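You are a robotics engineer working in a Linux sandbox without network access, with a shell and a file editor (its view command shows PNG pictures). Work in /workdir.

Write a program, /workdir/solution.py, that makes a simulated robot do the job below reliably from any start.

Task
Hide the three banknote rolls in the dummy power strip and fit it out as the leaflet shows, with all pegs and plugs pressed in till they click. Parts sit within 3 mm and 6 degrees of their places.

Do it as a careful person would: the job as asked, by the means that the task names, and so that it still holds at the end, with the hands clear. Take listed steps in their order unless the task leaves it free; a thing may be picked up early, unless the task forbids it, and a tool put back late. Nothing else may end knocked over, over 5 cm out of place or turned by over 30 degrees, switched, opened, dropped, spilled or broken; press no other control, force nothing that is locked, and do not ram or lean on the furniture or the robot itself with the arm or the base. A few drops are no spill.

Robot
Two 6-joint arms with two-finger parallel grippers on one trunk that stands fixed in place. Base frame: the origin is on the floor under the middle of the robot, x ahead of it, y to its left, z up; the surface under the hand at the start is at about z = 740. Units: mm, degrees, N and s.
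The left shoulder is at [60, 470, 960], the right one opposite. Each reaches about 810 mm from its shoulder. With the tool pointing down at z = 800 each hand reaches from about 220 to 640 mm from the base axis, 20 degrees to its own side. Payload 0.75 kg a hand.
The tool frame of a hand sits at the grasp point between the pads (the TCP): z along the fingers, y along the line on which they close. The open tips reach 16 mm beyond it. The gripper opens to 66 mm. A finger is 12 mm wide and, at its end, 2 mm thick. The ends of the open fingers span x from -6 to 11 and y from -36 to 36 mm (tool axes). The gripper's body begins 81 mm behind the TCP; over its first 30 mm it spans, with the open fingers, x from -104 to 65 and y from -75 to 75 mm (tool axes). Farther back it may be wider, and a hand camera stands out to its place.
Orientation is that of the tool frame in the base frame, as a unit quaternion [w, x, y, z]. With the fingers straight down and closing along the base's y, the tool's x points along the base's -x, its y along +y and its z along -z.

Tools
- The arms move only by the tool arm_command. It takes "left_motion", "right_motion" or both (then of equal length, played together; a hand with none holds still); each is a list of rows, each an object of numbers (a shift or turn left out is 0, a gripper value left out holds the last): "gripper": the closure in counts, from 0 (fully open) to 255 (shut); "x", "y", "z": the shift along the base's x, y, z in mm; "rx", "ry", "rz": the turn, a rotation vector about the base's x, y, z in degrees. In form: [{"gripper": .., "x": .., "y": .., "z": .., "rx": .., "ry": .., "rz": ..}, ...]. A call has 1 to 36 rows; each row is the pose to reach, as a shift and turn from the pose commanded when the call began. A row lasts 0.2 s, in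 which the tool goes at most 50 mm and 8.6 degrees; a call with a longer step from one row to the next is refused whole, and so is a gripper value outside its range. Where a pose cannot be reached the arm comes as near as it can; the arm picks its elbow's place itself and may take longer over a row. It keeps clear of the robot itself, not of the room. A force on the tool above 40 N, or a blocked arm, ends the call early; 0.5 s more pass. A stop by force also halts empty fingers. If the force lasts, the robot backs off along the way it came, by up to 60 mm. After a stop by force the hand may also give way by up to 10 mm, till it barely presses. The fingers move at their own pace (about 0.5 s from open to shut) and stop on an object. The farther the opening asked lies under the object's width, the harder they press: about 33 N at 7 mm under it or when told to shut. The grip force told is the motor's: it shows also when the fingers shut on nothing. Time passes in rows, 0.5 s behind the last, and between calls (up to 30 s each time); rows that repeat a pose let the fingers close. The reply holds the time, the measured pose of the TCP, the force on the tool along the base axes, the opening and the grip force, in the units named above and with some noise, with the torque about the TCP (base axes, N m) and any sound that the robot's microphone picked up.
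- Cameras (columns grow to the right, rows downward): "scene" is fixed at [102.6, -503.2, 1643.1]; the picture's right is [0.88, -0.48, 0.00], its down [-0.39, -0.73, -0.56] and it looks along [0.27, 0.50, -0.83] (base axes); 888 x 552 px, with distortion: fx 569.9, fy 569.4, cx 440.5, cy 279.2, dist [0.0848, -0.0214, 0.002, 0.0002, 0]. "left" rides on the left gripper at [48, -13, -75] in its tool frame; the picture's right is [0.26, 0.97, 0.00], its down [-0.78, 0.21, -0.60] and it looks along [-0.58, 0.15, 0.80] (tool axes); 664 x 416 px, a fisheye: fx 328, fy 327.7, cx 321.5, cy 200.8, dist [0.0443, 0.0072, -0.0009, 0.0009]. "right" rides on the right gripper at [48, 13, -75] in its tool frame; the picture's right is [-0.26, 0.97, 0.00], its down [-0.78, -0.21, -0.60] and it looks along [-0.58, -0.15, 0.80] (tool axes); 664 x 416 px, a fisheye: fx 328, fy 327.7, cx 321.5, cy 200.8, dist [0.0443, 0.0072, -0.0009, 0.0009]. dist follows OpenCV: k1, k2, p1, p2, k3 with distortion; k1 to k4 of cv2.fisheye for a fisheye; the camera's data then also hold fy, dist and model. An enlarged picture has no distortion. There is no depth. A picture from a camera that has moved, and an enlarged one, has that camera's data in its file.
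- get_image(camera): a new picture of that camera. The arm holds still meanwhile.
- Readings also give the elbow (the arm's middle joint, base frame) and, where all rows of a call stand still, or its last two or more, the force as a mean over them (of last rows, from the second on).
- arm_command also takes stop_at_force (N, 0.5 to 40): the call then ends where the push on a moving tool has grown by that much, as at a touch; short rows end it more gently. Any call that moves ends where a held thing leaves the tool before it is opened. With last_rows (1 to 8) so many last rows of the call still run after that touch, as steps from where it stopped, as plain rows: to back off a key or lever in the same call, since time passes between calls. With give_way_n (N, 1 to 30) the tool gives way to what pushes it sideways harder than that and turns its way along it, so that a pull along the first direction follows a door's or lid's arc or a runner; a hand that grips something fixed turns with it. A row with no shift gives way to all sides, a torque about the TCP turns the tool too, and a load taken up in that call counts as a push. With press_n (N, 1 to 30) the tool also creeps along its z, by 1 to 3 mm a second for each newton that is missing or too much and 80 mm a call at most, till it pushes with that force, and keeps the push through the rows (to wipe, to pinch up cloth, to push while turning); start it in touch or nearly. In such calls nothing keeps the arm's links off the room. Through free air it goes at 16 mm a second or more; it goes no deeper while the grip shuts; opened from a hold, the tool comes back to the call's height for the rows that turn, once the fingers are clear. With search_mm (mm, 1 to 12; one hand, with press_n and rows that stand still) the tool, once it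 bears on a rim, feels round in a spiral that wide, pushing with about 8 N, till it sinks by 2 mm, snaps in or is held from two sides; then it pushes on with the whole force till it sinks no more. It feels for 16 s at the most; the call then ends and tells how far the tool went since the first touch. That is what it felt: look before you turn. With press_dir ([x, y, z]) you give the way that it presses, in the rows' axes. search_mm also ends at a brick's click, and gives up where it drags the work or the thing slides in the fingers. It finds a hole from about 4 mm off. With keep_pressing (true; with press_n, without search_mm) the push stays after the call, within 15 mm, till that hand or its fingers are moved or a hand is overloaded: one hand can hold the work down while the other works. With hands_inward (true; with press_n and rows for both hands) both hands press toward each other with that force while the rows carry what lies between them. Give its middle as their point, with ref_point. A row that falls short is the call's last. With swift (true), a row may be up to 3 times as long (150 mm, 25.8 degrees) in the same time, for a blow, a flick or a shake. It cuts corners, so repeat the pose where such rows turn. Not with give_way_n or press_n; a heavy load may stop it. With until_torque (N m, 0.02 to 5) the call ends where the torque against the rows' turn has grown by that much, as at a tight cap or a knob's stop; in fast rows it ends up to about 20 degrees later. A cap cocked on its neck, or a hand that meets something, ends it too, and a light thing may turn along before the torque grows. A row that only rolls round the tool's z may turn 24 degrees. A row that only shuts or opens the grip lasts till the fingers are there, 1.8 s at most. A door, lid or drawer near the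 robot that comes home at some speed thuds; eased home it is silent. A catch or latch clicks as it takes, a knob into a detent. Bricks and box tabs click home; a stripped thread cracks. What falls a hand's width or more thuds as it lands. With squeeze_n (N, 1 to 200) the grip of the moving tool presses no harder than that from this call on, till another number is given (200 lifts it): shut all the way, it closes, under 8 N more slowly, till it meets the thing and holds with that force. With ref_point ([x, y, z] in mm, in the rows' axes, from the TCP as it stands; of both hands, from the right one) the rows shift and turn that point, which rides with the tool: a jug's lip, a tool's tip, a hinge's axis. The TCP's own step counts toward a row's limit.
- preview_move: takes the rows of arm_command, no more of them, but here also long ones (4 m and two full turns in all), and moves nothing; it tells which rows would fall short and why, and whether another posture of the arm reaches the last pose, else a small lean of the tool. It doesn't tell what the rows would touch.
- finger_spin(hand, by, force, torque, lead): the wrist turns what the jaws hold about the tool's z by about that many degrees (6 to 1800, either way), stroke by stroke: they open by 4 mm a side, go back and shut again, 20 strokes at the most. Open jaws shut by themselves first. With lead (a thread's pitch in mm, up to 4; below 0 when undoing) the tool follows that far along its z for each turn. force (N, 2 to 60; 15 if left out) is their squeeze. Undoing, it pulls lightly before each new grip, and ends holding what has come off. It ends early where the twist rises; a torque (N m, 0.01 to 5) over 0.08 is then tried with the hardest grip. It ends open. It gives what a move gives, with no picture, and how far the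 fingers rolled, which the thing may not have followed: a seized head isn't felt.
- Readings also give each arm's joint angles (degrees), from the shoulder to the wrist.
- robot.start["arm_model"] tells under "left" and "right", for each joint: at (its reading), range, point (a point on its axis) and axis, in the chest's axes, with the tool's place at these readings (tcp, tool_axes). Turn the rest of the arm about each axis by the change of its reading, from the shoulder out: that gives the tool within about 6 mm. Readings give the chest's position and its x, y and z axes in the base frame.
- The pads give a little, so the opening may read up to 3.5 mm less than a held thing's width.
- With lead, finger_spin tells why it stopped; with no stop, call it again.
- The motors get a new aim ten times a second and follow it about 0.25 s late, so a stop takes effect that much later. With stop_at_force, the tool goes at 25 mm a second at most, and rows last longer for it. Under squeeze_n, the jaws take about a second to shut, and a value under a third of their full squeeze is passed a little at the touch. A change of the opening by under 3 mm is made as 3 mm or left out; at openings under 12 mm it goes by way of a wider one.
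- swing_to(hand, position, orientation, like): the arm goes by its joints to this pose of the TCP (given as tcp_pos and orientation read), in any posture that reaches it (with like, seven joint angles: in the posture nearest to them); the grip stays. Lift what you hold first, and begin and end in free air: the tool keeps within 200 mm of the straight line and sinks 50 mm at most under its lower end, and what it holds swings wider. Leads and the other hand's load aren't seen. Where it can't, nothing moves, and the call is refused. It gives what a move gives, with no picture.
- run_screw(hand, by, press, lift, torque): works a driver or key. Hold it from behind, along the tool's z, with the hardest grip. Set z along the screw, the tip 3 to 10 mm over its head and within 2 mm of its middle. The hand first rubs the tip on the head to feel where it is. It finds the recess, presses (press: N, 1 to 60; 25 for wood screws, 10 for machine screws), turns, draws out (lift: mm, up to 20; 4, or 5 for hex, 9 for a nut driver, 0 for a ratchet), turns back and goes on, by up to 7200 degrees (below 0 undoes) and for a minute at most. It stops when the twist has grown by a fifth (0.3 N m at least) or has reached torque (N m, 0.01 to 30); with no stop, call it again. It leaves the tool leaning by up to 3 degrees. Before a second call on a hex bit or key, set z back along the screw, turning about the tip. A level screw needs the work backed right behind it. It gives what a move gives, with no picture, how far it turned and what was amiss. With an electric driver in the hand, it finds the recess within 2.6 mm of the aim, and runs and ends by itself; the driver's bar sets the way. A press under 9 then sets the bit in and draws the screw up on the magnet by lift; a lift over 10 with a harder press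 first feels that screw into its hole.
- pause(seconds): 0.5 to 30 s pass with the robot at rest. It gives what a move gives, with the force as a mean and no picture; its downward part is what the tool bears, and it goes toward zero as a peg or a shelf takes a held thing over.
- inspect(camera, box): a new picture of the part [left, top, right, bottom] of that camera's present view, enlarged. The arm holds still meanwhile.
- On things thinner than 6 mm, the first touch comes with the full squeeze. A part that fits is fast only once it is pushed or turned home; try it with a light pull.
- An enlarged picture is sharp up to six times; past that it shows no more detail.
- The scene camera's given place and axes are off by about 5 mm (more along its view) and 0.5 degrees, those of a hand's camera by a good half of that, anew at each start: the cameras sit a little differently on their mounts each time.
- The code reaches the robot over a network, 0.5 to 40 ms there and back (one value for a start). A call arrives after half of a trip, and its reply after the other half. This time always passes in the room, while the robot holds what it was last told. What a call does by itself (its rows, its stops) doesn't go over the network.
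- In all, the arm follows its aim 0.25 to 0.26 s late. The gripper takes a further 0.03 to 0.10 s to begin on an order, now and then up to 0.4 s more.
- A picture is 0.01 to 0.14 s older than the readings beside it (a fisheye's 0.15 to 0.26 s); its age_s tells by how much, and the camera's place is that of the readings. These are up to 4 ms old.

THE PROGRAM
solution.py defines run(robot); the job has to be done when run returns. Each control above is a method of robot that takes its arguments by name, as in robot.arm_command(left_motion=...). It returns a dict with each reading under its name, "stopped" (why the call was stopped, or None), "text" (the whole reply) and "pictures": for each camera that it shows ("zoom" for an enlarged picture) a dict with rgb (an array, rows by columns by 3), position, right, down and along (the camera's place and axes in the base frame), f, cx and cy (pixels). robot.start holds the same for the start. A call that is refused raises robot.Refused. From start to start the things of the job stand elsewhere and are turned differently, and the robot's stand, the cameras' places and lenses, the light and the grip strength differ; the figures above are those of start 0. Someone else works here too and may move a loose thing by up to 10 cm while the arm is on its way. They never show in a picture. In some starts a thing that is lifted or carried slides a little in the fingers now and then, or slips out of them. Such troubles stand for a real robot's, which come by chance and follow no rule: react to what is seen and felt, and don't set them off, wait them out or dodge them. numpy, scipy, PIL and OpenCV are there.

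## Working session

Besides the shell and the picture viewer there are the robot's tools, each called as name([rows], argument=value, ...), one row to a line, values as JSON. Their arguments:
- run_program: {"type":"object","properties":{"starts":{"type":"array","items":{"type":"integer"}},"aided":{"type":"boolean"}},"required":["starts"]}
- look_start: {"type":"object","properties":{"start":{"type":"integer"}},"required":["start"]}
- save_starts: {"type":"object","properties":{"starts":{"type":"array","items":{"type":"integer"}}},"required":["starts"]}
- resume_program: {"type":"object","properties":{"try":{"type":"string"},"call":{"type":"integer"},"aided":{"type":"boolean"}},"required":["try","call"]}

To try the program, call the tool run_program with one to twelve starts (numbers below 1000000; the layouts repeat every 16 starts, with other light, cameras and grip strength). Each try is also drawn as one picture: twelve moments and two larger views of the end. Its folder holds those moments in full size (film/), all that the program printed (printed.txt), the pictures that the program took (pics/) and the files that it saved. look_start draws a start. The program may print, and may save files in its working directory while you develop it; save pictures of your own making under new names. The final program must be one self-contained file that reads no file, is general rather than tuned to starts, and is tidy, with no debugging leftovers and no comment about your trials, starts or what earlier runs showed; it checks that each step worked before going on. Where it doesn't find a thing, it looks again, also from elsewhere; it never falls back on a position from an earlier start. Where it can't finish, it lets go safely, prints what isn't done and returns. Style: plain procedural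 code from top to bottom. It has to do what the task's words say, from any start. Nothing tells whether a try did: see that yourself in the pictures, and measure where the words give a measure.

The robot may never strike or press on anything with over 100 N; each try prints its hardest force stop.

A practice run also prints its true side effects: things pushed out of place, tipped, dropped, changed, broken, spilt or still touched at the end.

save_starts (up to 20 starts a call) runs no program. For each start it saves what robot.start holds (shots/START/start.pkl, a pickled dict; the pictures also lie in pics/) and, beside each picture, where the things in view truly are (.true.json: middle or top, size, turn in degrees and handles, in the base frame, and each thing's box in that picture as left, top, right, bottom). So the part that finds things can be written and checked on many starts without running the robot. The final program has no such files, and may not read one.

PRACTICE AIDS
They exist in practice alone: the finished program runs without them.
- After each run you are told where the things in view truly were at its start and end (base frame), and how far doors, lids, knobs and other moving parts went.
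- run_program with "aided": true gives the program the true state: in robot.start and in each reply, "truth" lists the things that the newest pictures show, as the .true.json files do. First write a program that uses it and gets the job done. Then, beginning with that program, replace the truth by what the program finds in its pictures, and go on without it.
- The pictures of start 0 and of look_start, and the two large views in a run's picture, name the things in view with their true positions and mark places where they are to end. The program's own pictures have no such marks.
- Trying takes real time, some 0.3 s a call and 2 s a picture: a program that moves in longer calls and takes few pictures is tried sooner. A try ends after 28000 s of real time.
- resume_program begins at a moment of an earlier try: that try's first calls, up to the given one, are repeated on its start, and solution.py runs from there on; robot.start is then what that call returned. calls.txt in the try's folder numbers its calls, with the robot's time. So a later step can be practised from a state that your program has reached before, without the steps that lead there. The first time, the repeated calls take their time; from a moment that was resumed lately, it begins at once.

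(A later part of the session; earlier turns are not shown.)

```bash
cd /workdir && cat src/j_handle.py
```

```text
# ---------------------------------------------------------------- taking a part
# Long parts are carried by both hands. Each hand keeps its own estimate (grip) of the part's pose in it.

STEADY = spread(0.1, 0.05, 0.1, 0.1, 0.2, 0.1)
SLID = spread(2.5, 0.5, 2.5, 2, 7, 2)
SIGHT_LINE = block_shape(((-4.2, -4.2, 0), (4.2, 4.2, 80)))


def drawn_back(tool, gap):
    """The tool's pose lifted by the gap, square to the line on which the fingers close."""
    return shift(gap * unit(EZ - tool[2, 1] * tool[:3, 1])) @ tool


def opening_for(width, room):
    return np.clip(width + max(4, room + 2), 13, 66)


def approach(goals, width=None):
    """Take the hands to their goals through free air."""
    if len(goals) == 1:
        clear_for(*next(iter(goals.items())))
    follow({hand: route(hand, goal) for hand, goal in goals.items()}, width)


def watch(part, hands):
    """Sharpen the pose of a lying part with each hand's camera, and make sure that it is still there."""
    for hand in hands:
        view = look(hand, part)
        observe(part, view)
        _, seen, quality = rating(part, part['pose'], [view], screens_for(part))
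        snapshot('watch', view, hand=hand, name=part['name'])
        say('   there', part['name'], seen, quality)
        if seen > 0.25 and quality < 0.4:
            lose(part)
            raise Setback('it is not where it was')


def take(part, plan):
    """Go down round the part, shut the fingers on it and lift it."""
    grasps, opening = plan['grasps'], opening_for(plan['width'], plan['room'])
    spots = dict.fromkeys(grasps, PINCH)
    clear = 9 + apply(part['pose'], part['points'])[:, 2].max() - min(apply(part['pose'] @ grasp, PINCH)[2] for grasp in grasps.values())

    def goals(gap):
        return {hand: drawn_back(part['pose'] @ grasp, gap) for hand, grasp in grasps.items()}

    approach(goals(clear + 25), opening)
    watch(part, grasps)
    straight(goals(clear))
    settle(goals(clear), spots, 0.8, 3)
    watch(part, grasps)
    settle(goals(clear), spots, 0.6, 3)
    straight(goals(3), pace=0.4)
    miss = settle(goals(0), spots, 0.6)
    say('   miss', miss, [step_between(tool_pose(h), g) for h, g in goals(0).items()])
    if miss > 2:
        raise Setback('the fingers did not get round it')
    grips = {hand: inverse(tool_pose(hand)) @ part['pose'] for hand in grasps}
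    set_width(grasps, 0, squeeze_n=12 if part['name'].startswith('roll') else 200)
    say('   widths', [ARM[hand]['width'] for hand in grasps], plan['width'])
    if any(abs(ARM[hand]['width'] + 1 - plan['width']) > 3 + 0.08 * plan['width'] for hand in grasps):
        set_width(grasps, opening)
        raise Setback('the fingers did not shut on it as planned')
    for hand, grasp in grasps.items():
        error = step_between(frame(), shift(-PINCH) @ grips[hand] @ grasp @ shift(PINCH))
        ARM[hand].update({'load': part, 'grip': motion(PINCH, error * (1, 0, 1, 0.5, 1, 0.3)) @ inverse(grasp),
                          'grip doubt': spread(0.8, 0.4, 0.8, 2, 2.5, 2) * (1 + 10 * plan['skew'])})
    part.update(seated=False, pressed=0, clicked=False)
    straight({hand: shift(0, 0, max(25, part['depth'] + 10)) @ tool_pose(hand) for hand in grasps}, pace=0.5)
    look_at_load(part)


def load_screens(view):
    """What hides the held part, and the line of sight to a peg's hole, which looks like the peg's tip."""
    part = ARM[view['camera']]['load']
    hole = seat_pose(part)[:3, 3]
    sight = unit(view['pose'][:3, 3] - hole)
    across = unit(np.cross(sight, EX))
    return screens_for(part) + [(SIGHT_LINE, frame(np.c_[across, np.cross(sight, across), sight], hole))] * part['name'].endswith('peg')


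def fit_grip(view, grip, doubt):
    """Fit the held part, from this grip and doubt (in tool axes). Returns its merit, quality, grip and doubt."""
    part, tool = ARM[view['camera']]['load'], tool_pose(view['camera'])
    axes, pivot, screens = np.kron(np.eye(2), tool[:3, :3]), apply(tool, PINCH), load_screens(view)
    covariance = axes @ doubt @ axes.T
    step, information, _, _ = fit([view], [(part['shape'], tool @ grip)], screens, pivot, covariance)
    pose = motion(pivot, step) @ tool @ grip
    worth, _, quality = rating(part, pose, [view], screens)
    return worth, quality, inverse(tool) @ pose, axes.T @ narrowed(covariance, tempered(information, 0.2, 0.3)) @ axes


def slid_grips(view):
    """The grips to which the held part has most likely slid between the pads."""
    arm, tool = ARM[view['camera']], tool_pose(view['camera'])
    part, pinch = arm['load'], apply(tool, PINCH)
    screens, view = screens_before(view, pinch, part['radius'] + 30, load_screens(view))
    grips = [motion(PINCH, np.r_[x, 0, z, 0, angle, 0]) @ arm['grip']
             for x, z, angle in grid(range(-20, 21, 5), range(-5, 21, 5), range(-30, 31, 15) if part['sites'] else [0])]
    merits = [merit(*agreement(view, [(part['shape'], tool @ grip)], screens, 2 * pixels_per_mm(view, pinch)))[0] for grip in grips]
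    return [grips[k] for k in np.argsort(merits)[-5:]]


def look_at_load(part, under=None):
    """Look with each hand that holds the part, for its pose in the hand and for the part under its seat.

    Returns how far (mm) its pose in the hands has changed.
    """
    changes = []
    for hand in holders(part):
        arm, before = ARM[hand], tool_pose(hand)
        say('   width', arm['width'])
        if arm['width'] < 2:
            raise Setback('it slipped out of the fingers')
        view = look(hand, under)
        best = steady = fit_grip(view, arm['grip'], arm['grip doubt'] + STEADY)
        if steady[1] < 0.8:
            slid = max((fit_grip(view, grip, SLID) for grip in [arm['grip']] + slid_grips(view)), key=lambda found: found[0])
            best = slid if slid[0] > steady[0] and slid[1] > steady[1] + 0.08 else steady
        changes.append(length(apply(best[2], part['points']) - apply(arm['grip'], part['points'])).max())
        say('   grip', hand, steady[1], best[1], step_between(shift(-PINCH) @ arm['grip'], shift(-PINCH) @ best[2]), 'innov', step_between(before, tool_pose(hand)))
        arm['grip'], arm['grip doubt'] = best[2:]
        place_view(hand, view)
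        if under is not None:
            observe(under, view)
        snapshot('load', view, hand=hand, name=part['name'])
    return max(changes)


def relax(hands):
    """Take back what the aims lead by beyond the joints' friction, so that the hands stop pushing."""
    aims = {hand: ARM[hand]['aim'] - lead(hand) + 0.8 * idle_lead(hand) for hand in hands}
    command({hand: [forward(hand, aim) for aim in np.linspace(ARM[hand]['aim'], aims[hand], 5)[[1, 2, 3, 4, 4]]] for hand in hands})


def let_go(part, room):
    """Open the hands that hold the part and draw them back."""
    hands = holders(part)
    part['pose'] = part['last'] = tool_pose(hands[0]) @ ARM[hands[0]]['grip']
    part['doubt'] = spread(1.5, 3)
    relax(hands)
    for hand in hands:
        ARM[hand]['load'] = None
    set_width(hands, opening_for(ARM[hands[0]]['width'] + 1, room))
    straight({hand: drawn_back(tool_pose(hand), 35) for hand in hands}, pace=0.4)


# ---------------------------------------------------------------- putting it in its place
# The hands steer the lowest point of the part, as that is what has to find its way in.


def place_goals(part, place, gap, aside=(0, 0)):
    pose = shift(aside, gap) @ (seat_pose(part) if place['seat'] else place['pose']) @ place['twin']
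    return {hand: pose @ inverse(ARM[hand]['grip']) for hand in holders(part)}


def lead_spots(part, place):
    """For each hand, the point that it steers, in the tool's frame."""
    spots = {}
    for hand in holders(part):
        grip = ARM[hand]['grip']
        if not part['sites']:
            point = apply(inverse(grip), PINCH) * EY
        elif place['seat'] and part['under']:
            point = part['points'][:, 2].min() * EZ
        else:
            point = part['middle']
        spots[hand] = apply(grip, point)
    return spots


def height_over(part, place):
    say('     over', misses(place_goals(part, place, 0), lead_spots(part, place)))
    return misses(place_goals(part, place, 0), lead_spots(part, place))[:, 2].max()


def check_load(part, place):
    if look_at_load(part, PARTS.get(part['under']) if place['seat'] else None) > 5:
        raise Setback('it slid in the fingers')


def hover(part, place, depth):
    """Carry the held part to just above its place."""
    goals = place_goals(part, place, depth + 30)
    if len(goals) == 1:
        approach(goals)
    else:
        rise = max(0, 80 - part['pose'][2, 3])
        straight({hand: shift(0, 0, rise) @ tool_pose(hand) for hand in goals}, pace=0.6)
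        straight(place_goals(part, place, 80 - (seat_pose(part) if place['seat'] else place['pose'])[2, 3]), pace=0.6)
    check_load(part, place)
    straight(place_goals(part, place, depth + 12), pace=0.5)
    settle(place_goals(part, place, depth + 12), lead_spots(part, place), 0.6, 3)
    check_load(part, place)
    settle(place_goals(part, place, depth + 4), lead_spots(part, place), 0.5, 3)


def enter(part, place):
    """Feel the part into the mouth of its seat, looking again and trying a little aside when it lands on the rim."""
    depth = part['depth']
    for attempt in range(9):
        if attempt % 3 < 2:
            check_load(part, place)
        aside = RANDOM.normal(size=2) * 0.15 * min(attempt, 4)
        miss = settle(place_goals(part, place, depth + 1.2, aside), lead_spots(part, place), 0.25, 6)
        say('   settle', attempt, miss, aside)
        for gap in depth - np.array([0.5, 2.5, 4.5, 5.5]):
            nudge(place_goals(part, place, gap, aside), lead_spots(part, place), False)
            if height_over(part, place) < depth - 2.8:
                return
    raise Setback('it does not go into its seat')


def sink(part, place):
    """Lower the part until it is down, or as far as the fingers have room."""
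    floor = place['lift']
    for gap in np.r_[np.arange(height_over(part, place) - 6, floor, -6), floor - 1, floor - 1]:
        nudge(place_goals(part, place, gap), lead_spots(part, place), False)
        height_over(part, place)


def push(hand, forces):
    """Push straight down, giving way sideways, with one force after another until something clicks; then lift off.

    Returns whether it clicked.
    """
    clicks = ROBOT['clicks']
    for force in forces:
        stopped = command({hand: [forward(hand, ARM[hand]['aim'])] * 18}, press_n=force, press_dir=[0, 0, -1], give_way_n=1)
        say('   push', force, stopped and stopped[:60], 'read', ARM[hand]['wrench'] * [1, 1, 1, .001, .001, .001], apply(tool_pose(hand), PINCH), ROBOT['clicks'] - clicks)
        if stopped or ROBOT['clicks'] > clicks:
            break
    before, height = ARM[hand]['joints'], tool_pose(hand)[2, 3]
    for _ in range(8):
        command({hand: [shift(0, 0, 25) @ forward(hand, ARM[hand]['aim'])] * 3})
        if tool_pose(hand)[2, 3] > height + 20:
            break
    learn_lead(hand, before, 1)
    for side in HANDS:
        add_doubt(side, PLACE, 1, 0.1)
    return ROBOT['clicks'] > clicks


def stand_in_seat(part, height):
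    """Take the part to stand in its seat at about this height."""
    part['pose'] = part['last'] = shift(0, 0, max(0, height)) @ seat_pose(part)
    part['doubt'] = spread(0.6, 0.6, 2.5, 1, 1, 1) if part['clicks'] else spread(1.5, 3 if part['sites'] else 0.7)


def put(part, due):
    """Put the held part in its seat if it is due and the grip allows that, else down on the way.

    Returns whether it went to its seat.
    """
    place, clicks = choose_place(part, due), ROBOT['clicks']
    say('   place', place['seat'], place['room'], place['lift'], place['cost'])
    hover(part, place, part['depth'] if place['seat'] else 0)
    if place['seat'] and not part['name'].startswith('roll'):
        enter(part, place)
    else:
        check_load(part, place)
        settle(place_goals(part, place, max(place['lift'], part['depth'] * place['seat']) + 1.5), lead_spots(part, place), 0.5, 4)
    sink(part, place)
    height = height_over(part, place)
    let_go(part, place['room'])
    if place['seat']:
        part['clicked'] = ROBOT['clicks'] > clicks
        stand_in_seat(part, height * part['clicks'])
    return place['seat']


def press_home(part):
    """Press on the part's top with the fingertips. Returns the hand that did it."""
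    top, maps = part['points'][:, 2].max() * EZ, room_maps(part)
    width = 14.0 if part['under'].endswith('socket') else 0.0
    tilts, yaws = grid(range(-55, 56, 5), range(0, 360, 15)).T
    tips = np.c_[PINCH[0] - np.clip(tilts, -5, 5), 0 * tilts, 16 + 0 * tilts]
    tools = np.array([turn(EZ, yaw) @ turn(EY, tilt) @ DOWNWARD @ shift(-tip) for tilt, yaw, tip in zip(tilts, yaws, tips)])
    costs = np.array([tool_costs(hand, shift(apply(seat_pose(part), top)) @ tools, np.array(width), maps)[0] for hand in HANDS])
    k, best = np.unravel_index(np.argmin(costs + np.abs(tilts) / 40), costs.shape)
    if costs[k, best] == np.inf:
        raise Setback('no hand can press on it')
    hand, spots = HANDS[k], {HANDS[k]: tips[best]}
    say('   thumb', hand, tilts[best], yaws[best], costs[k, best])

    def goals(gap):
        return {hand: shift(apply(part['pose'], top) + gap * EZ) @ tools[best]}

    approach(goals(30), 45)
    watch(part, [hand])
    say('   stands', off_seat(part))
    straight(goals(10), width=width, pace=0.5)
    for gap in (5, 2):
        settle(goals(gap), spots, 0.7, 3)
    nudge(goals(-1), spots, False)
    say('   touch', misses(goals(0), spots))
    clicked = push(hand, (10, 18, 25, 30))
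    part['pressed'] += 1
    part['clicked'] |= clicked
    stand_in_seat(part, 0 if clicked else 3)
    straight(goals(35), width=50, pace=0.5)
    return hand
```

```bash
cd /workdir && cat src/k_job.py src/f_look.py dev/tap.py dev/e9.py
```

```text
# ---------------------------------------------------------------- the job

STEPS = (('roll 1', 'roll 2', 'roll 3'), ('deck',), ('switch', 'red socket', 'yellow socket', 'green socket', 'blue socket'),
         ('frame',), ('left peg', 'right peg'), ('charger', 'adaptor', 'night light', 'repeller'), ('stick',))


def off_seat(part):
    """The step from the part's seat to its pose, in the nearest of its look-alike turns."""
    twins = list(part['twins']) + [turn(EX, 180) @ twin for twin in part['twins'] if part['name'].startswith('roll')]
    return min((step_between(seat_pose(part), part['pose'] @ twin) for twin in twins), key=lambda step: length(step[3:]))


def in_mouth(part):
    """Whether the part stands in its seat, if not yet all the way down."""
    off = off_seat(part)
    return length(off[:2]) < 3.5 and off[2] < part['depth'] - 2 and length(off[3:]) < 12


def judge_seat(part):
    """Mark the part as seated if it is seen down in its seat and has been pressed home where it needs that."""
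    off = off_seat(part)
    say('   off seat', off, part['pressed'])
    home = part['clicked'] and off[2] < 4 or part['pressed'] >= 3 and off[2] < 1.5
    if in_mouth(part) and (home if part['clicks'] else off[2] < 2.2 and length(off[3:5]) < 4):
        part['pose'] = part['last'] = nudged(seat_pose(part), np.clip(off, -0.6, 0.6) * (1, 1, 0, 0, 0, 1) * bool(part['sites']))
        part.update(seated=True, doubt=spread(0.5, 0.5, 0.2, 0.2, 0.2, 0.8 if part['sites'] else 0.15))


def give_up_hold(part):
    """Lower the hands that still grip the part until it bears on something, and open them."""
    hands = holders(part)
    for hand in hands:
        for _ in range(3 * (ARM[hand]['width'] > 2.5)):
            height = tool_pose(hand)[2, 3]
            command({hand: [forward(hand, ARM[hand]['aim'])] * 24}, press_n=2, press_dir=[0, 0, -1])
            if tool_pose(hand)[2, 3] > height - 50:
                break
    part['pose'] = tool_pose(hands[0]) @ ARM[hands[0]]['grip']
    for hand in hands:
        ARM[hand]['load'] = None
    set_width(hands, 66)
    lose(part)


def back_off():
    """After a setback, take stock of what the hands hold and lift them clear."""
    call('arm_command', **{hand + '_motion': [{}] * 4 for hand in HANDS})
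    for hand in HANDS:
        if ARM[hand]['load'] is not None and ARM[hand]['width'] < 2.5:
            give_up_hold(ARM[hand]['load'])
    low = [hand for hand in HANDS if tool_pose(hand)[2, 3] < 150]
    if low:
        straight({hand: drawn_back(tool_pose(hand), 30) for hand in low}, pace=0.5)


def attempt(label, action, *arguments):
    """Carry out the action; after a setback, report it and back off. Returns the action's result, or None."""
    try:
        return action(*arguments)
    except Setback as setback:
        say('   SETBACK', setback)
        print('%s: %s' % (label, setback))
        ROBOT['setbacks'] += 1
    for _ in range(3):
        try:
            return back_off()
        except Setback as setback:
            say('   SETBACK in back off', setback)
            print('backing off: %s' % setback)
    return None


def make_room(part):
    """Move away a loose part that keeps the hands from this one, if there is such a part."""
    near = [other for other in placed_parts(part) if other['sites'] and not other['seated'] and distance(other['pose'], part['pose'])[0] < 160]
    for other in sorted(near, key=lambda other: distance(other['pose'], part['pose'])[0]):
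        pose, other['pose'] = other['pose'], None
        helps = choose_grasp(part) is not None
        other['pose'] = pose
        if helps and choose_grasp(other) is not None:
            work_on(other, False)
            return


def advance(part, due):
    """One round of work on the part: find it, then take it and put it down or press it home. Returns whether that is all."""
    if not holders(part):
        if not locate(part):
            raise Setback('it is not to be seen')
        if due:
            judge_seat(part)
        if part['seated']:
            return True
        if part['clicks'] and due and in_mouth(part) and part['pressed'] < 5:
            watch(part, [press_home(part)])
            judge_seat(part)
            return part['seated']
        plan = choose_grasp(part) if part['sites'] else choose_ends(part)
        if plan is None:
            if due and part['sites']:
                make_room(part)
            raise Setback('there is no way to take it')
        say('   plan', plan['cost'], plan['room'], plan['width'], [(h, (part['pose'] @ g)[:3, 2]) for h, g in plan['grasps'].items()], part['pose'][:3, 3])
        take(part, plan)
    hands = holders(part)
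    if put(part, due):
        if part['clicks'] and not part['clicked']:
            hands = [press_home(part)]
        watch(part, hands)
        judge_seat(part)
    return part['seated'] or not due


def work_on(part, due=True):
    """Bring the part to its seat, or only to a better place if it is not due yet. The hands end empty."""
    checkpoint(part['name'])
    for k in range(9):
        say(part['name'], k, ROBOT['clock'])
        setbacks = ROBOT['setbacks']
        if attempt(part['name'], advance, part, due):
            return
        part['setbacks'] += ROBOT['setbacks'] > setbacks
        for _ in range(3 * (k % 3 == 2)):
            if holders(part):
                attempt(part['name'], put, part, False)
        if holders(part) and k % 3 == 2:
            attempt(part['name'], give_up_hold, part)
        if k % 3 == 2 and part['pose'] is None:
            return


def clear_the_way():
    """Move the pegs and plugs that would be out of the hands' reach once the strip is built up."""
    built = [PARTS[name] for step in STEPS[1:5] for name in step]
    for part in (PARTS[name] for step in STEPS[4:6] for name in step):
        if cost_after(part, [other for other in built if other is not part]) >= 100 > cost_after(part, []):
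            work_on(part, False)


def inspect_step(parts):
    """Look along the strip once more, and unmark the parts that are not in their seats any longer."""
    views = [look_from(*viewpoint(hand, np.array([0, SIDE[hand] * 70, 50.0]), 150)[1:]) for hand in HANDS]
    for part in (part for part in parts if part['seated']):
        _, seen, quality = rating(part, part['pose'], views, screens_for(part))
        say('   check', part['name'], seen, quality)
        if quality < 0.6 and seen > 0.15:
            part.update(seated=False, doubt=LEANING)


def build():
    """Take the leaflet's steps in their order. A step that has not worked is taken up again after a new survey."""
    failures = 0
    attempt('survey', survey)
    for step in STEPS:
        parts = [PARTS[name] for name in step]
        if step == ('deck',):
            clear_the_way()
        while not all(part['seated'] for part in parts):
            for part in best_order(parts):
                if not part['seated']:
                    work_on(part)
            attempt('check', inspect_step, parts)
            if not all(part['seated'] for part in parts):
                failures += 1
                if failures > 6:
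                    return
                attempt('survey', survey)


def begin(robot):
    """Learn the arms and their cameras, and find the board. Returns whether it is found."""
    ROBOT.update(api=robot, clicks=0, setbacks=0)
    PARTS.update(new_parts())
    learn_arms(robot.start)
    find_board(robot.start['pictures']['scene'])
    for hand in HANDS:
        first = new_view(robot.start['pictures'][hand])
        follow({hand: [HOME]})
        calibrate_camera(hand, [first, hand_view(hand)])
    if not any(find_board(call('get_image', camera='scene')['pictures']['scene']) for _ in range(3)):
        return False
    for hand in HANDS:
        look_from(*viewpoint(hand, np.array([-30, SIDE[hand] * 110, 15.0]), 150)[1:])
    return True


def run(robot):
    if attempt('start', begin, robot):
        build()
    else:
        print('The power strip was not found.')
    for hand in HANDS:
        attempt('parking', park, hand)
    undone = [name for name, part in PARTS.items() if not part['seated']]
    print('Not done: %s.' % ', '.join(undone) if undone else 'The rolls are hidden and the power strip is fitted out.')


# ---------------------------------------------------------------- looking
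# A part is a dict of its shape, its pose (None while it is lost) and the covariance of that pose.

PARTS = {}


def body(part):
    return part['shape'], part['pose']


def placed_parts(*but):
    """The parts that lie somewhere known."""
    but = but + tuple(ARM[hand]['load'] for hand in HANDS)
    return [part for part in PARTS.values() if part['pose'] is not None and not any(part is other for other in but)]


def screens_for(*parts):
    """Everything that may hide these parts."""
    return [BOARD] + [body(other) for other in PARTS.values()
                      if other['pose'] is not None and not any(other is part for part in parts)]


def tempered(information, mm=0.15, degrees=0.1):
    """The information, limited by how true the shapes are."""
    return information @ np.linalg.inv(np.eye(6) + spread(mm, degrees) @ information)


def narrowed(covariance, information):
    return covariance @ np.linalg.inv(np.eye(6) + information @ covariance)


def place_view(hand, view):
    view.update(pose=tool_pose(hand) @ ARM[hand]['camera'], screens=robot_bodies(hand), camera=hand)
    if ARM[hand]['load'] is not None:
        ARM[hand]['load']['pose'] = tool_pose(hand) @ ARM[hand]['grip']
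    return view


def holders(part):
    return [hand for hand in HANDS if ARM[hand]['load'] is part]


def hand_view(hand):
    return place_view(hand, new_view(call('get_image', camera=hand)['pictures'][hand]))


def hand_doubt(hand, point):
    slopes = error_slopes(hand, point)
    return slopes @ ARM[hand]['doubt'] @ slopes.T


def correct_hand(hand, pivot, step, information, covariance):
    """Take the hand's share of a fitted step; the covariance is that of the hand and the fitted bodies together."""
    arm = ARM[hand]
    gain = arm['doubt'] @ error_slopes(hand, pivot).T
    weights = np.linalg.solve(covariance + 1e-9 * np.eye(6), step)
    pose = inverse(motion(pivot, hand_doubt(hand, pivot) @ weights)) @ tool_pose(hand)
    arm['error'] = arm['error'] - gain @ weights
    arm['error'][LOCAL] += step_between(tool_pose(hand), pose)
    arm['doubt'] = arm['doubt'] - gain @ information @ np.linalg.inv(np.eye(6) + covariance @ information) @ gain.T


def take_bearings(hand, view, *but):
    """Correct the hand's pose by the board and the seated parts in the view. Returns the share that matched."""
    known = [part for part in placed_parts(*but) if part['seated']]
    bodies, pivot, best = [BOARD] + [body(part) for part in known], tool_pose(hand)[:3, 3], None
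    for mm, degrees in ((0, 0), (4, 1)):
        covariance = hand_doubt(hand, pivot) + spread(mm, degrees)
        step, information, count, share = fit([view], bodies, screens_for(*known)[1:], pivot, covariance)
        if best is None or share > best[0] + 0.15:
            best = share, step, information, covariance, mm, degrees
        if share > 0.55 or count < 60:
            break
    share, step, information, covariance, mm, degrees = best
    if share > 0.35 and count > 25:
        add_doubt(hand, LOCAL, mm, degrees)
        correct_hand(hand, pivot, step, tempered(information), covariance)
        place_view(hand, view)
    return share


def look(hand, *but):
    view = hand_view(hand)
    take_bearings(hand, view, *but)
    view['doubt'] = hand_doubt(hand, apply(view['pose'], (0, 0, 150)))
    return view


def observe(part, view):
    """Sharpen the pose of a lying part, and of the hand whose view it is."""
    hand, pivot = view['camera'], part['pose'][:3, 3]
    doubt = part['doubt'] + spread(0.3, 0.3, 0.1, 0.1, 0.1, 0.5)
    covariance = doubt + hand_doubt(hand, pivot)
    step, information, _, _ = fit([view], [body(part)], screens_for(part), pivot, covariance)
    seen, information = inverse(view['pose']) @ nudged(part['pose'], step), tempered(information, 0.2, 0.3)
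    correct_hand(hand, pivot, step, information, covariance)
    part['pose'] = place_view(hand, view)['pose'] @ seen
    part['doubt'] = doubt - doubt @ information @ np.linalg.inv(np.eye(6) + covariance @ information) @ doubt


def calibrate_camera(hand, views):
    """Find how the camera sits on the hand from pictures of its open fingers, and the rays along which it sees past them."""
    arm = ARM[hand]
    views = [dict(view, pose=arm['camera'], screens=[]) for view in views]
    pivot = arm['camera'][:3, 3]
    step, _, _, share = fit(views, [(finger_lines(arm['width']), frame())], [], pivot, spread(2.5, 0.3))
    if share > 0.4:
        arm['camera'] = inverse(motion(pivot, step)) @ arm['camera']
    rays = unit(RANDOM.normal(size=(2500, 3)))
    ends = apply(arm['camera'], 250 * rays[:, None] + 15 * grid((-1, 1), (-1, 1), [0])).reshape(-1, 3)
    clear = in_picture(views[0], ends) & ~hidden(ends, pivot, gripper_bodies(frame(), 66)[1:])
    arm['rays'] = rays[clear.reshape(-1, 4).all(1)]
    return share


def find_board(picture):
    """Place the robot's base frame and the leaflet in the board's frame by a picture of the scene camera."""
    view, best = new_view(picture), None
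    camera, bodies = view['pose'], [BOARD, (PARTS['deck']['shape'], PARTS['deck']['homes'][0])]
    for _ in range(5):
        ROBOT['stand'] = stand = shift(-528, -50, -748)
        for covariance in (spread(60, 60, 6, 0.6, 0.6, 1.5), spread(2, 0.3)):
            view['pose'] = stand @ camera
            step, _, _, share = fit([view], bodies, [], np.zeros(3), covariance)
            ROBOT['stand'] = stand = inverse(motion(np.zeros(3), step)) @ stand
            view['screens'] = robot_bodies('scene')
        if best is None or share > best[0]:
            best = share, stand, view['screens']
        if share > 0.65:
            break
        view['screens'] = []
    share, stand, view['screens'] = best
    view['pose'] = stand @ camera
    ROBOT['stand'] = motion(view['pose'][:3, 3], np.r_[0, 0, 0, step_between(stand, frame())[3:5], 0]) @ stand
    find_leaflet(view)
    ROBOT.pop('heights', None)
    return share > 0.5


def find_leaflet(view):
    guess, best = shift(135, 10, TABLE) @ turn(EY, 32), (0.0, None)
    for _ in range(4):
        step, _, _, share = fit([view], [(LEAFLET, guess)], [], guess[:3, 3], spread(22, 45, 1.5, 0.3, 2.5, 4))
        best = max(best, (share, nudged(guess, step)), key=lambda pair: pair[0])
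        if best[0] > 0.75:
            break
    ROBOT['leaflet'] = best[1] if best[0] > 0.45 else shift(100, 10, TABLE) @ turn(EY, 28)


import pickle, copy, glob, os
OUT = open('log.txt', 'w')
CALLS = [0]


class Counted:
    def __init__(self, robot):
        self.robot, self.start, self.Refused = robot, robot.start, robot.Refused

    def __getattr__(self, name):
        def call(**kw):
            CALLS[0] += 1
            reply = getattr(self.robot, name)(**kw)
            if name != 'get_image':
                extra = [l for l in reply['text'].split('\n') if any(w in l.lower() for w in ('sound', 'click', 'thud', 'short', 'heard', 'press', 'search', 'gave', 'sank'))]
                if extra or reply['stopped']: say('      #%d' % CALLS[0], name, reply['stopped'], extra)
            elif 'truth' in reply:
                TRUTH[:] = [reply['truth']]
            return reply
        return call


TRUTH = []


def say(*a):
    with np.printoptions(suppress=True, precision=2, linewidth=250):
        print(*[str(round(float(x), 2) if isinstance(x, (float, np.floating)) else x).replace('array', '').replace('\n', '') for x in a], file=OUT, flush=True)


def packed(view):
    d = {k: v for k, v in view.items() if k not in ('rgb', 'distances', 'screens', 'gains', 'shown')}
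    d['png'] = cv2.imencode('.png', view['rgb'].astype(np.uint8))[1]
    return d


def state():
    arms = {h: {k: (v['name'] if k == 'load' and v is not None else copy.deepcopy(v)) for k, v in ARM[h].items()} for h in HANDS}
    parts = {n: {k: copy.deepcopy(p.get(k)) for k in ('pose', 'doubt', 'seated', 'last', 'setbacks', 'pressed', 'clicked')} for n, p in PARTS.items()}
    return dict(arms=arms, parts=parts, robot={k: copy.deepcopy(ROBOT[k]) for k in ROBOT if k not in ('api', 'heights')}, call=CALLS[0])


def snapshot(tag, view=None, **more):
    with open('trace.pkl', 'ab') as f:
        pickle.dump(dict(state(), tag=tag, view=None if view is None else packed(view), truth=TRUTH[0] if TRUTH else None, **more), f)


def checkpoint(tag):
    reply = ROBOT['api'].pause(seconds=0.5); take_readings(reply)
    say('=== #%d' % CALLS[0], tag, 'clock', ROBOT['clock'], 'cpu', time.process_time())
    key = '_'.join('%d' % round(x / 2) for h in HANDS for x in reply[h + '_tcp_pos'])
    os.makedirs('states', exist_ok=True)
    pickle.dump(dict(state(), where=np.r_[reply['left_tcp_pos'], reply['right_tcp_pos']]), open('states/%d.pkl' % CALLS[0], 'wb'))


def restore(robot):
    S = robot.start; where = np.r_[S['left_tcp_pos'], S['right_tcp_pos']]
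    k = os.getcwd().split('start')[-1].split('_')[0]
    found = [pickle.load(open(f, 'rb')) for f in glob.glob('/workdir/runs/*_start%s*/states/*.pkl' % k)]
    st = min(found, key=lambda s: length(s['where'] - where) + abs(s['robot']['clock'] - S['clock']))
    say('restored', st['call'], length(st['where'] - where), st['robot']['clock'] - S['clock'])
    PARTS.update(new_parts()); ROBOT.update(dict(clicks=0), **st['robot'], api=robot); CALLS[0] = st['call']
    for n, p in st['parts'].items(): PARTS[n].update({k: v for k, v in p.items() if v is not None or k != 'clicked'})
    for h, a in st['arms'].items(): ARM[h] = dict(a, load=PARTS.get(a['load']))


_look_from = look_from
NOW = ['']


def look_from(hand, pose):
    view = _look_from(hand, pose)
    snapshot('at', view, hand=hand, name='at ' + NOW[0])
    return view


_run = run


def run(robot):
    robot = Counted(robot)
    if LAST == 'resume':
        restore(robot)
        ROBOT.setdefault('setbacks', 0)
        globals()['begin'] = lambda robot: True
        globals()['survey'], keep = (lambda: globals().update(survey=keep)), survey
    _run(robot)
    say('UNDONE', [n for n, p in PARTS.items() if not p['seated']], 'setbacks', ROBOT['setbacks'])
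    checkpoint('end')
```

```bash
cd /workdir && cat src/g_space.py src/i_plan.py
```

```text
# ---------------------------------------------------------------- free space

CELL = 2.0
MAP_CORNER = np.array([-800.0, -760.0])
MAP_SIZE = (620, 740)


def map_cells(points):
    cell = ((points[..., :2] - MAP_CORNER) / CELL).astype(np.int32)
    return cell[..., 0].clip(0, MAP_SIZE[0] - 1), cell[..., 1].clip(0, MAP_SIZE[1] - 1)


def draw_heights(heights, bodies):
    for corners, planes in zip(*solids_of(bodies)):
        cell = np.stack(map_cells(corners), 1)
        low, high = cell.min(0), cell.max(0) + 1
        mask = cv2.fillConvexPoly(np.zeros(high - low, np.uint8), cv2.convexHull(np.ascontiguousarray((cell - low)[:, ::-1])), 1)
        x, y = (MAP_CORNER[k] + CELL * (np.arange(low[k], high[k]) + 0.5) for k in (0, 1))
        top = np.full(mask.shape, corners[:, 2].max())
        for a, b, c, d in planes[planes[:, 2] > 0.3]:
            top = np.minimum(top, -(a * x[:, None] + b * y + d) / c)
        patch = heights[low[0]:high[0], low[1]:high[1]]
        patch[:] = np.where(mask > 0, np.maximum(patch, top), patch)
    return heights


def height_map(*but):
    """The height of everything but these parts and the held ones."""
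    if 'heights' not in ROBOT:
        room = [BOARD, (LEAFLET, ROBOT['leaflet']), (STAND, ROBOT['stand']), (WALL, frame())]
        ROBOT['heights'] = draw_heights(np.full(MAP_SIZE, TABLE, np.float32), room)
    bodies = [body(part) for part in placed_parts(*but)]
    return draw_heights(ROBOT['heights'].copy(), bodies) if bodies else ROBOT['heights'].copy()


def widened(heights, mm):
    size = 2 * int(round(mm / CELL)) + 1
    return cv2.dilate(heights, cv2.getStructuringElement(cv2.MORPH_ELLIPSE, (size, size)))


def skin(shape, pitch, margin=0.0):
    """Points on the surface of a shape whose solids have eight corners each, blown up by the margin."""
    points = []
    for corners in shape['corners'][:, :8]:
        corners = (corners + margin * np.sign(corners - corners.mean(0))).reshape(2, 2, 2, 3)
        counts = [2 + int(length(np.diff(corners, axis=k)).max() / pitch) for k in range(3)]
        shares = grid(*[np.linspace(0, 1, count) for count in counts])
        weights = np.stack([1 - shares, shares], -1)[np.any(shares % 1 == 0, 1)]
        points.append(np.einsum('ni,nj,nk,ijkl->nl', weights[:, 0], weights[:, 1], weights[:, 2], corners))
    return np.vstack(points)


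FINGER_SKIN = np.vstack([skin({'corners': FINGERS[1]['corners'][:1]}, 5.5), skin({'corners': FINGERS[1]['corners'][1:]}, 14, 1.5)])
PALM_SKIN = np.vstack([skin(PALM, 30, 4), skin(LENS, 24, 3)])
PALM_CORNERS = np.vstack([skin(PALM, 200, 4), skin(LENS, 200, 3)])


def gripper_points(width, rough=False):
    finger, palm = (FINGERS[1]['corners'][:, :8].reshape(-1, 3), PALM_CORNERS) if rough else (FINGER_SKIN, PALM_SKIN)
    finger = finger + (0, width / 2, 0)
    return np.vstack([finger, finger * (1, -1, 1), palm])


def headroom(heights, poses, points):
    """For each pose, the least height of the points above the map."""
    moved = points.astype(np.float32) @ np.swapaxes(poses[..., :3, :3], -1, -2).astype(np.float32)
    moved += poses[..., None, :3, 3].astype(np.float32)
    return np.min(moved[..., 2] - heights[map_cells(moved)], -1)


def strain(hand, poses, slack=0):
    """How awkward each tool pose is for the arm; infinite where a joint passes its bounds by more than the slack."""
    q = backward(hand, inverse(stand_pose(hand)) @ poses)[0]
    margins = np.stack([q[..., 0] + 45, 95 - q[..., 0], q[..., 1] + 30, 68 - q[..., 1], 168 - q[..., 2], 165 - np.abs(q[..., 3]),
                        q[..., 4] - 14, 120 - q[..., 4], 165 - np.abs(q[..., 5]), 1.2 * (q[..., 2] - 33)], -1)
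    cost = np.sum(np.square(np.clip(1 - margins / 25, 0, 1)), -1) * 0.4 + np.abs(q[..., 3]) / 600 + np.abs(q[..., 5]) / 900
    return np.where(margins.min(-1) > -slack, cost, np.inf)


def hand_points(hand):
    """Points of the gripper and of what it holds, in the tool's frame."""
    arm = ARM[hand]
    held = [] if arm['load'] is None else [apply(arm['grip'], np.vstack([arm['load']['points'], arm['load']['shape']['faces'][:, :3]]))]
    return np.vstack([gripper_points(arm['width'])] + held)


def raised(hand, pose, height):
    """Joint angles for the pose lifted by the height, drawn in toward the shoulder where the reach ends."""
    pose = shift(0, 0, height) @ pose
    for _ in range(int(height / 6)):
        if joints_for(hand, pose)[2] > 42:
            break
        pose = shift(3 * unit((apply(stand_pose(hand), ARM[hand]['shoulder']) - pose[:3, 3]) * (1, 1, 0))) @ pose
    return joints_for(hand, pose)


def route(hand, goal):
    """Joint waypoints to the goal, as low as the things on the way allow."""
    heights, points, start = widened(height_map(), 8), hand_points(hand), tool_pose(hand)
    best = None
    for level, homeward in itertools.product((0, 45, 70, 100, 140, 190, 250), (0, 0.4)):
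        path = [raised(hand, pose, max(0, level - pose[2, 3])) for pose in (start, goal)]
        path.insert(1, (1 - homeward) * np.mean(path, 0) + homeward * HOME)
        count = 3 + int(length(path[2] - path[0]) / 5)
        poses = np.array([tool_pose(hand, q) for a, b in zip(path, path[1:]) for q in np.linspace(a, b, count)])
        away = np.minimum(length(poses[:, :2, 3] - start[:2, 3]), length(poses[:, :2, 3] - goal[:2, 3]))
        slack = np.min(headroom(heights, poses, points) - np.minimum(22, 4 + away / 2))
        if best is None or slack > best[0]:
            best = slack, level, path
        if slack > 0:
            break
    _, level, path = best
    rise, fall = ([raised(hand, pose, height) for height in np.arange(0, level - pose[2, 3], 25)] for pose in (start, goal))
    return rise[1:] + path + fall[::-1]


def travel(hand, goal, **options):
    follow({hand: route(hand, goal)}, **options)


HOME = np.array([25.0, -15, 100, 0, 85, 0])


def park(hand):
    if length(ARM[hand]['joints'] - HOME) > 5:
        travel(hand, tool_pose(hand, HOME))


def other(hand):
    return HANDS[1 - HANDS.index(hand)]


def viewpoint(hand, point, gap, direction=EZ):
    """A free pose from which the hand's camera looks at the point from about that direction, and its cost."""
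    poses = np.array([shift(point) @ turn(EZ, yaw) @ turn(EY, -tilt) @ DOWNWARD for yaw in range(0, 360, 20) for tilt in range(-50, 51, 10)])
    poses = np.concatenate([poses @ shift(5, 0, -gap - more) for more in (0, 40, 90, 150)])
    cameras = poses[:, :3, :3] @ ARM[hand]['camera'][:3, 3] + poses[:, :3, 3]
    costs = strain(hand, poses) + 4 * (1 - unit(cameras - point) @ direction) + length(cameras - point) / 150
    costs[headroom(widened(height_map(), 14), poses, gripper_points(66)) < 25] = np.inf
    return costs.min(), hand, poses[np.argmin(costs)]


# ---------------------------------------------------------------- choosing grasps
# A grasp is the tool's pose in the part's frame. Where no one grasp serves both to take a part and to seat it,
# the part is put down on the way, turned or within the other hand's reach, and taken anew.

ROOMS = (0, 2, 4, 8)
ROOM_COSTS = np.array([1.6, 0.7, 0.25, 0, np.inf])
RELAY_COST = 1.5


def grasps_of(part, skews=((0, 0),)):
    """The grasps (by kind and by the part's look-alike turns), their widths and their costs.

    A skew turns the jaws off the faces, about the tool's x and z.
    """
    if skews not in part:
        found = []
        for (height, line, width, bite), angle in itertools.product(part['sites'], range(0, 360, 5 if len(skews) == 1 else 10)):
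            sideways = unit(np.cross(line, EX if line[2] else EZ))
            grasp = frame(np.c_[sideways, line, np.cross(sideways, line)], height * EZ) @ turn(EY, angle) @ shift(0, 0, bite)
            points = apply(grasp @ shift(-PINCH), gripper_points(width + 3))
            points = points[length(points - part['middle']) < part['radius']]
            if not np.any(np.all(part['shape']['planes'] @ np.c_[points, np.ones(len(points))].T < 0, 1)):
                for about_x, about_z in skews:
                    skew = np.radians(np.hypot(about_x, about_z))
                    found.append((part['twins'] @ grasp @ turn(EX, about_x) @ turn(EZ, about_z) @ shift(-PINCH),
                                  round(width + (width * 0.4 + 6) * skew),
                                  abs(height - part['middle'][2]) / 60 + abs(line[2]) + 6 * skew - bite / 10))
        part[skews] = [np.array(column) for column in zip(*found)]
    return part[skews]


def room_maps(*but):
    heights = height_map(*but)
    return [widened(heights, room) for room in ROOMS]


def tool_costs(hand, tools, widths, maps, rough=False, drop=0.0, slack=0):
    """For tool poses and the widths held: their costs, the room round the fingers and the height needed above them.

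    With a drop, the tool may stay that much higher.
    """
    costs, grades, lifts = np.full(tools.shape[:-2], np.inf), np.full(tools.shape[:-2], -1), np.zeros(tools.shape[:-2])
    upright = (tools[..., 2, 2] < -0.35) & (np.abs(tools[..., 2, 1]) < 0.6 + slack / 60)
    costs[upright] = strain(hand, tools[upright], slack) + 1.2 * (1 + tools[upright][:, 2, 2]) + 3 * tools[upright][:, 2, 1] ** 2
    for width in np.unique(widths):
        points, chosen = gripper_points(width + 4, rough), np.isfinite(costs) & (widths == width)
        for grade, heights in enumerate(maps):
            lift = np.zeros(costs.shape)
            lift[chosen] = np.maximum(0, 1.2 - slack / 4 - headroom(heights, tools[chosen], points))
            chosen &= lift <= drop
            better = chosen & (ROOM_COSTS[grade] + 0.2 * lift < ROOM_COSTS[grades] + 0.2 * lifts)
            grades[better], lifts[better] = grade, lift[better]
    return costs + ROOM_COSTS[grades] + 0.2 * lifts, np.take(ROOMS, grades), lifts


def seat_pose(part):
    """Where the part belongs, going by the true pose of the part under it once that is seated."""
    under = PARTS.get(part['under'])
    return part['seat'] if under is None else (under['pose'] if under['seated'] else seat_pose(under)) @ part['seat']


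def seat_costs(part, hand, grasps, widths, maps, slack=0):
    tools = seat_pose(part) @ grasps
    costs, rooms, lifts = tool_costs(hand, tools, widths, maps, drop=part['drop'], slack=slack)
    sight = unit(tools[..., :3, :3] @ (ARM[hand]['camera'][:3, 3] - PINCH))
    tip_hidden = np.maximum(0, sight[..., 2] - 0.9) * part['name'].endswith('peg')
    return costs + 0.8 * (1 - sight[..., 2]) + 15 * tip_hidden, rooms, lifts


def relay_poses(part, heights):
    """Poses in which the part can be put down on the way; a roll is laid in a pocket of the deck."""
    if part['name'].startswith('roll'):
        return np.array([PARTS['deck']['pose'] @ shift(0, y, 16) @ turn(EZ, yaw) @ part['rests'][0]
                         for y in range(-135, 136, 54) for yaw in range(0, 360, 180)])
    points = grid(np.arange(-200, 60, 10), np.arange(-380, 381, 10), [0])
    free = cv2.distanceTransform((heights == 0).astype(np.uint8), cv2.DIST_L2, 5)[map_cells(points)] * CELL
    costs = length(points[:, :2] - ROBOT['stand'][:2, 3] - (380, 0)) - 3 * np.minimum(free, 55)
    costs[free < part['radius'] + 4] = np.inf
    spots = []
    while len(spots) < 6 and np.isfinite(costs.min()):
        spots.append(points[np.argmin(costs)])
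        costs[length(points - spots[-1]) < 75] = np.inf
    rests = [rest for rest in part['rests'] if min(abs(rest[2, 2]), 1 - abs(rest[2, 2])) < 0.15]
    return np.array([shift(spot) @ turn(EZ, yaw) @ rest for spot in spots for rest in rests for yaw in range(0, 360, 30)]).reshape(-1, 4, 4)


def relay_plan(part, maps):
    """The relay poses, the cost of going on from each, and each hand's cost of going on with each kind of grasp."""
    grasps, widths, own = grasps_of(part)
    to_seat = {hand: seat_costs(part, hand, grasps, widths[:, None], maps)[0].min(1) for hand in HANDS}
    relays = relay_poses(part, maps[0]).astype(np.float32)
    there = {hand: np.concatenate([tool_costs(hand, some[:, None, None] @ grasps.astype(np.float32), widths[:, None], maps[2:3], True)[0].min(-1)
                                   for some in np.array_split(relays, 6)]) - ROOM_COSTS[0] for hand in HANDS}
    holding = to_seat
    for _ in range(3):
        onward = RELAY_COST + np.min([there[hand] + own + holding[hand] for hand in HANDS], (0, 2))
        holding = {hand: np.minimum(to_seat[hand], np.min(there[hand] + onward[:, None], 0, initial=np.inf)) for hand in HANDS}
    return relays, onward, holding


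def choose_grasp(part):
    """The grasp (by hand), the width and the finger room with which to take the part; None if there is no way."""
    maps = room_maps(part)
    holding = relay_plan(part, maps)[2]
    skews = tuple((x, z) for x in (0, 14, -14) for z in (0, 13, -13, 25, -25) if abs(x) + abs(z) < 30)
    for (grasps, widths, own), slack in ((grasps_of(part), 0), (grasps_of(part), 4), (grasps_of(part, skews), 4)):
        to_take = [tool_costs(hand, part['pose'] @ grasps, widths[:, None], maps, slack=slack) for hand in HANDS]
        totals = np.array([costs + (own + (np.minimum(holding[hand], 50) if len(own) == len(holding[hand]) else 0))[:, None]
                           for hand, (costs, _, _) in zip(HANDS, to_take)])
        totals += part['setbacks'] * RANDOM.uniform(0, 0.4, totals.shape)
        k, kind, twin = np.unravel_index(np.argmin(totals), totals.shape)
        if totals.min() < 50:
            return {'grasps': {HANDS[k]: grasps[kind, twin]}, 'width': widths[kind], 'room': to_take[k][1][kind, twin],
                    'skew': len(own) != len(holding['left']), 'cost': totals.min()}
    return None


def choose_ends(part):
    """The grasps with which both hands carry a long part, near its ends; None if there is no way."""
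    maps, grasps, height = room_maps(part), {}, part['points'][:, 2].max() - 3.5
    for hand in HANDS:
        side = SIDE[hand]
        tries = np.array([shift(0, side * y, height) @ turn(EX, side * lean) @ turn(EZ, yaw) @ DOWNWARD @ shift(-PINCH)
                          for y in (108, 135) for lean in range(0, -51, -5) for yaw in (90, -90)])
        costs = seat_costs(part, hand, tries, np.array(58.0), maps)[0] + tool_costs(hand, part['pose'] @ tries, np.array(58.0), maps, slack=4)[0]
        costs += 0.02 * np.maximum(0, 190 - side * (tries @ (0, 0, -120, 1))[:, 1])
        if costs.min() == np.inf:
            return None
        grasps[hand] = tries[np.argmin(costs)]
    return {'grasps': grasps, 'width': 58, 'room': 8, 'skew': False, 'cost': 0}


def choose_place(part, due):
    """Where to put the held part: its pose, whether that is its seat, the finger room and the height to let go from."""
    if not part['sites']:
        return {'pose': part['last'], 'seat': due, 'twin': frame(), 'room': 8, 'lift': 0, 'cost': 0}
    hand, maps = holders(part)[0], room_maps()
    grasps, width = part['twins'] @ inverse(ARM[hand]['grip']), np.array(ARM[hand]['width'] + 1)
    relays, onward, _ = relay_plan(part, maps)
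    seat = seat_costs(part, hand, grasps, width, maps, 4)
    relay = tool_costs(hand, relays[:, None] @ grasps, width, maps, drop=6, slack=4)
    costs, rooms, lifts = (np.vstack([a, b]) for a, b in zip(seat, relay))
    costs[0] += 0 if due else np.inf
    costs[1:] += np.minimum(onward, 50)[:, None] + 0.5 * relay[2]
    k, twin = np.unravel_index(np.argmin(costs), costs.shape)
    if costs.min() == np.inf:
        raise Setback('there is no place to put it')
    return {'pose': relays[k - 1], 'seat': k == 0, 'twin': part['twins'][twin], 'room': rooms[k, twin], 'lift': lifts[k, twin], 'cost': costs.min()}


def cost_after(part, earlier):
    """The cost of taking and seating the part once the earlier parts are in their seats."""
    if part['pose'] is None or part['seated']:
        return 0
    poses = [other['pose'] for other in earlier]
    for other in earlier:
        other['pose'] = other['pose'] if other['seated'] else seat_pose(other)
    plan = choose_grasp(part)
    for other, pose in zip(earlier, poses):
        other['pose'] = pose
    return 100 if plan is None else plan['cost']


def best_order(row):
    """The order in which the parts of a row of seats are least in each other's way."""
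    if len(row) < 4:
        return row
    costs, totals = {}, {}
    for order in itertools.permutations(range(len(row))):
        keys = [(k, tuple(j for j in (k - 1, k + 1) if j in order[:n])) for n, k in enumerate(order)]
        for k, beside in set(keys) - set(costs):
            costs[k, beside] = cost_after(row[k], [row[j] for j in beside])
        totals[order] = sum(costs[key] for key in keys)
    return [row[k] for k in min(totals, key=totals.get)]
```

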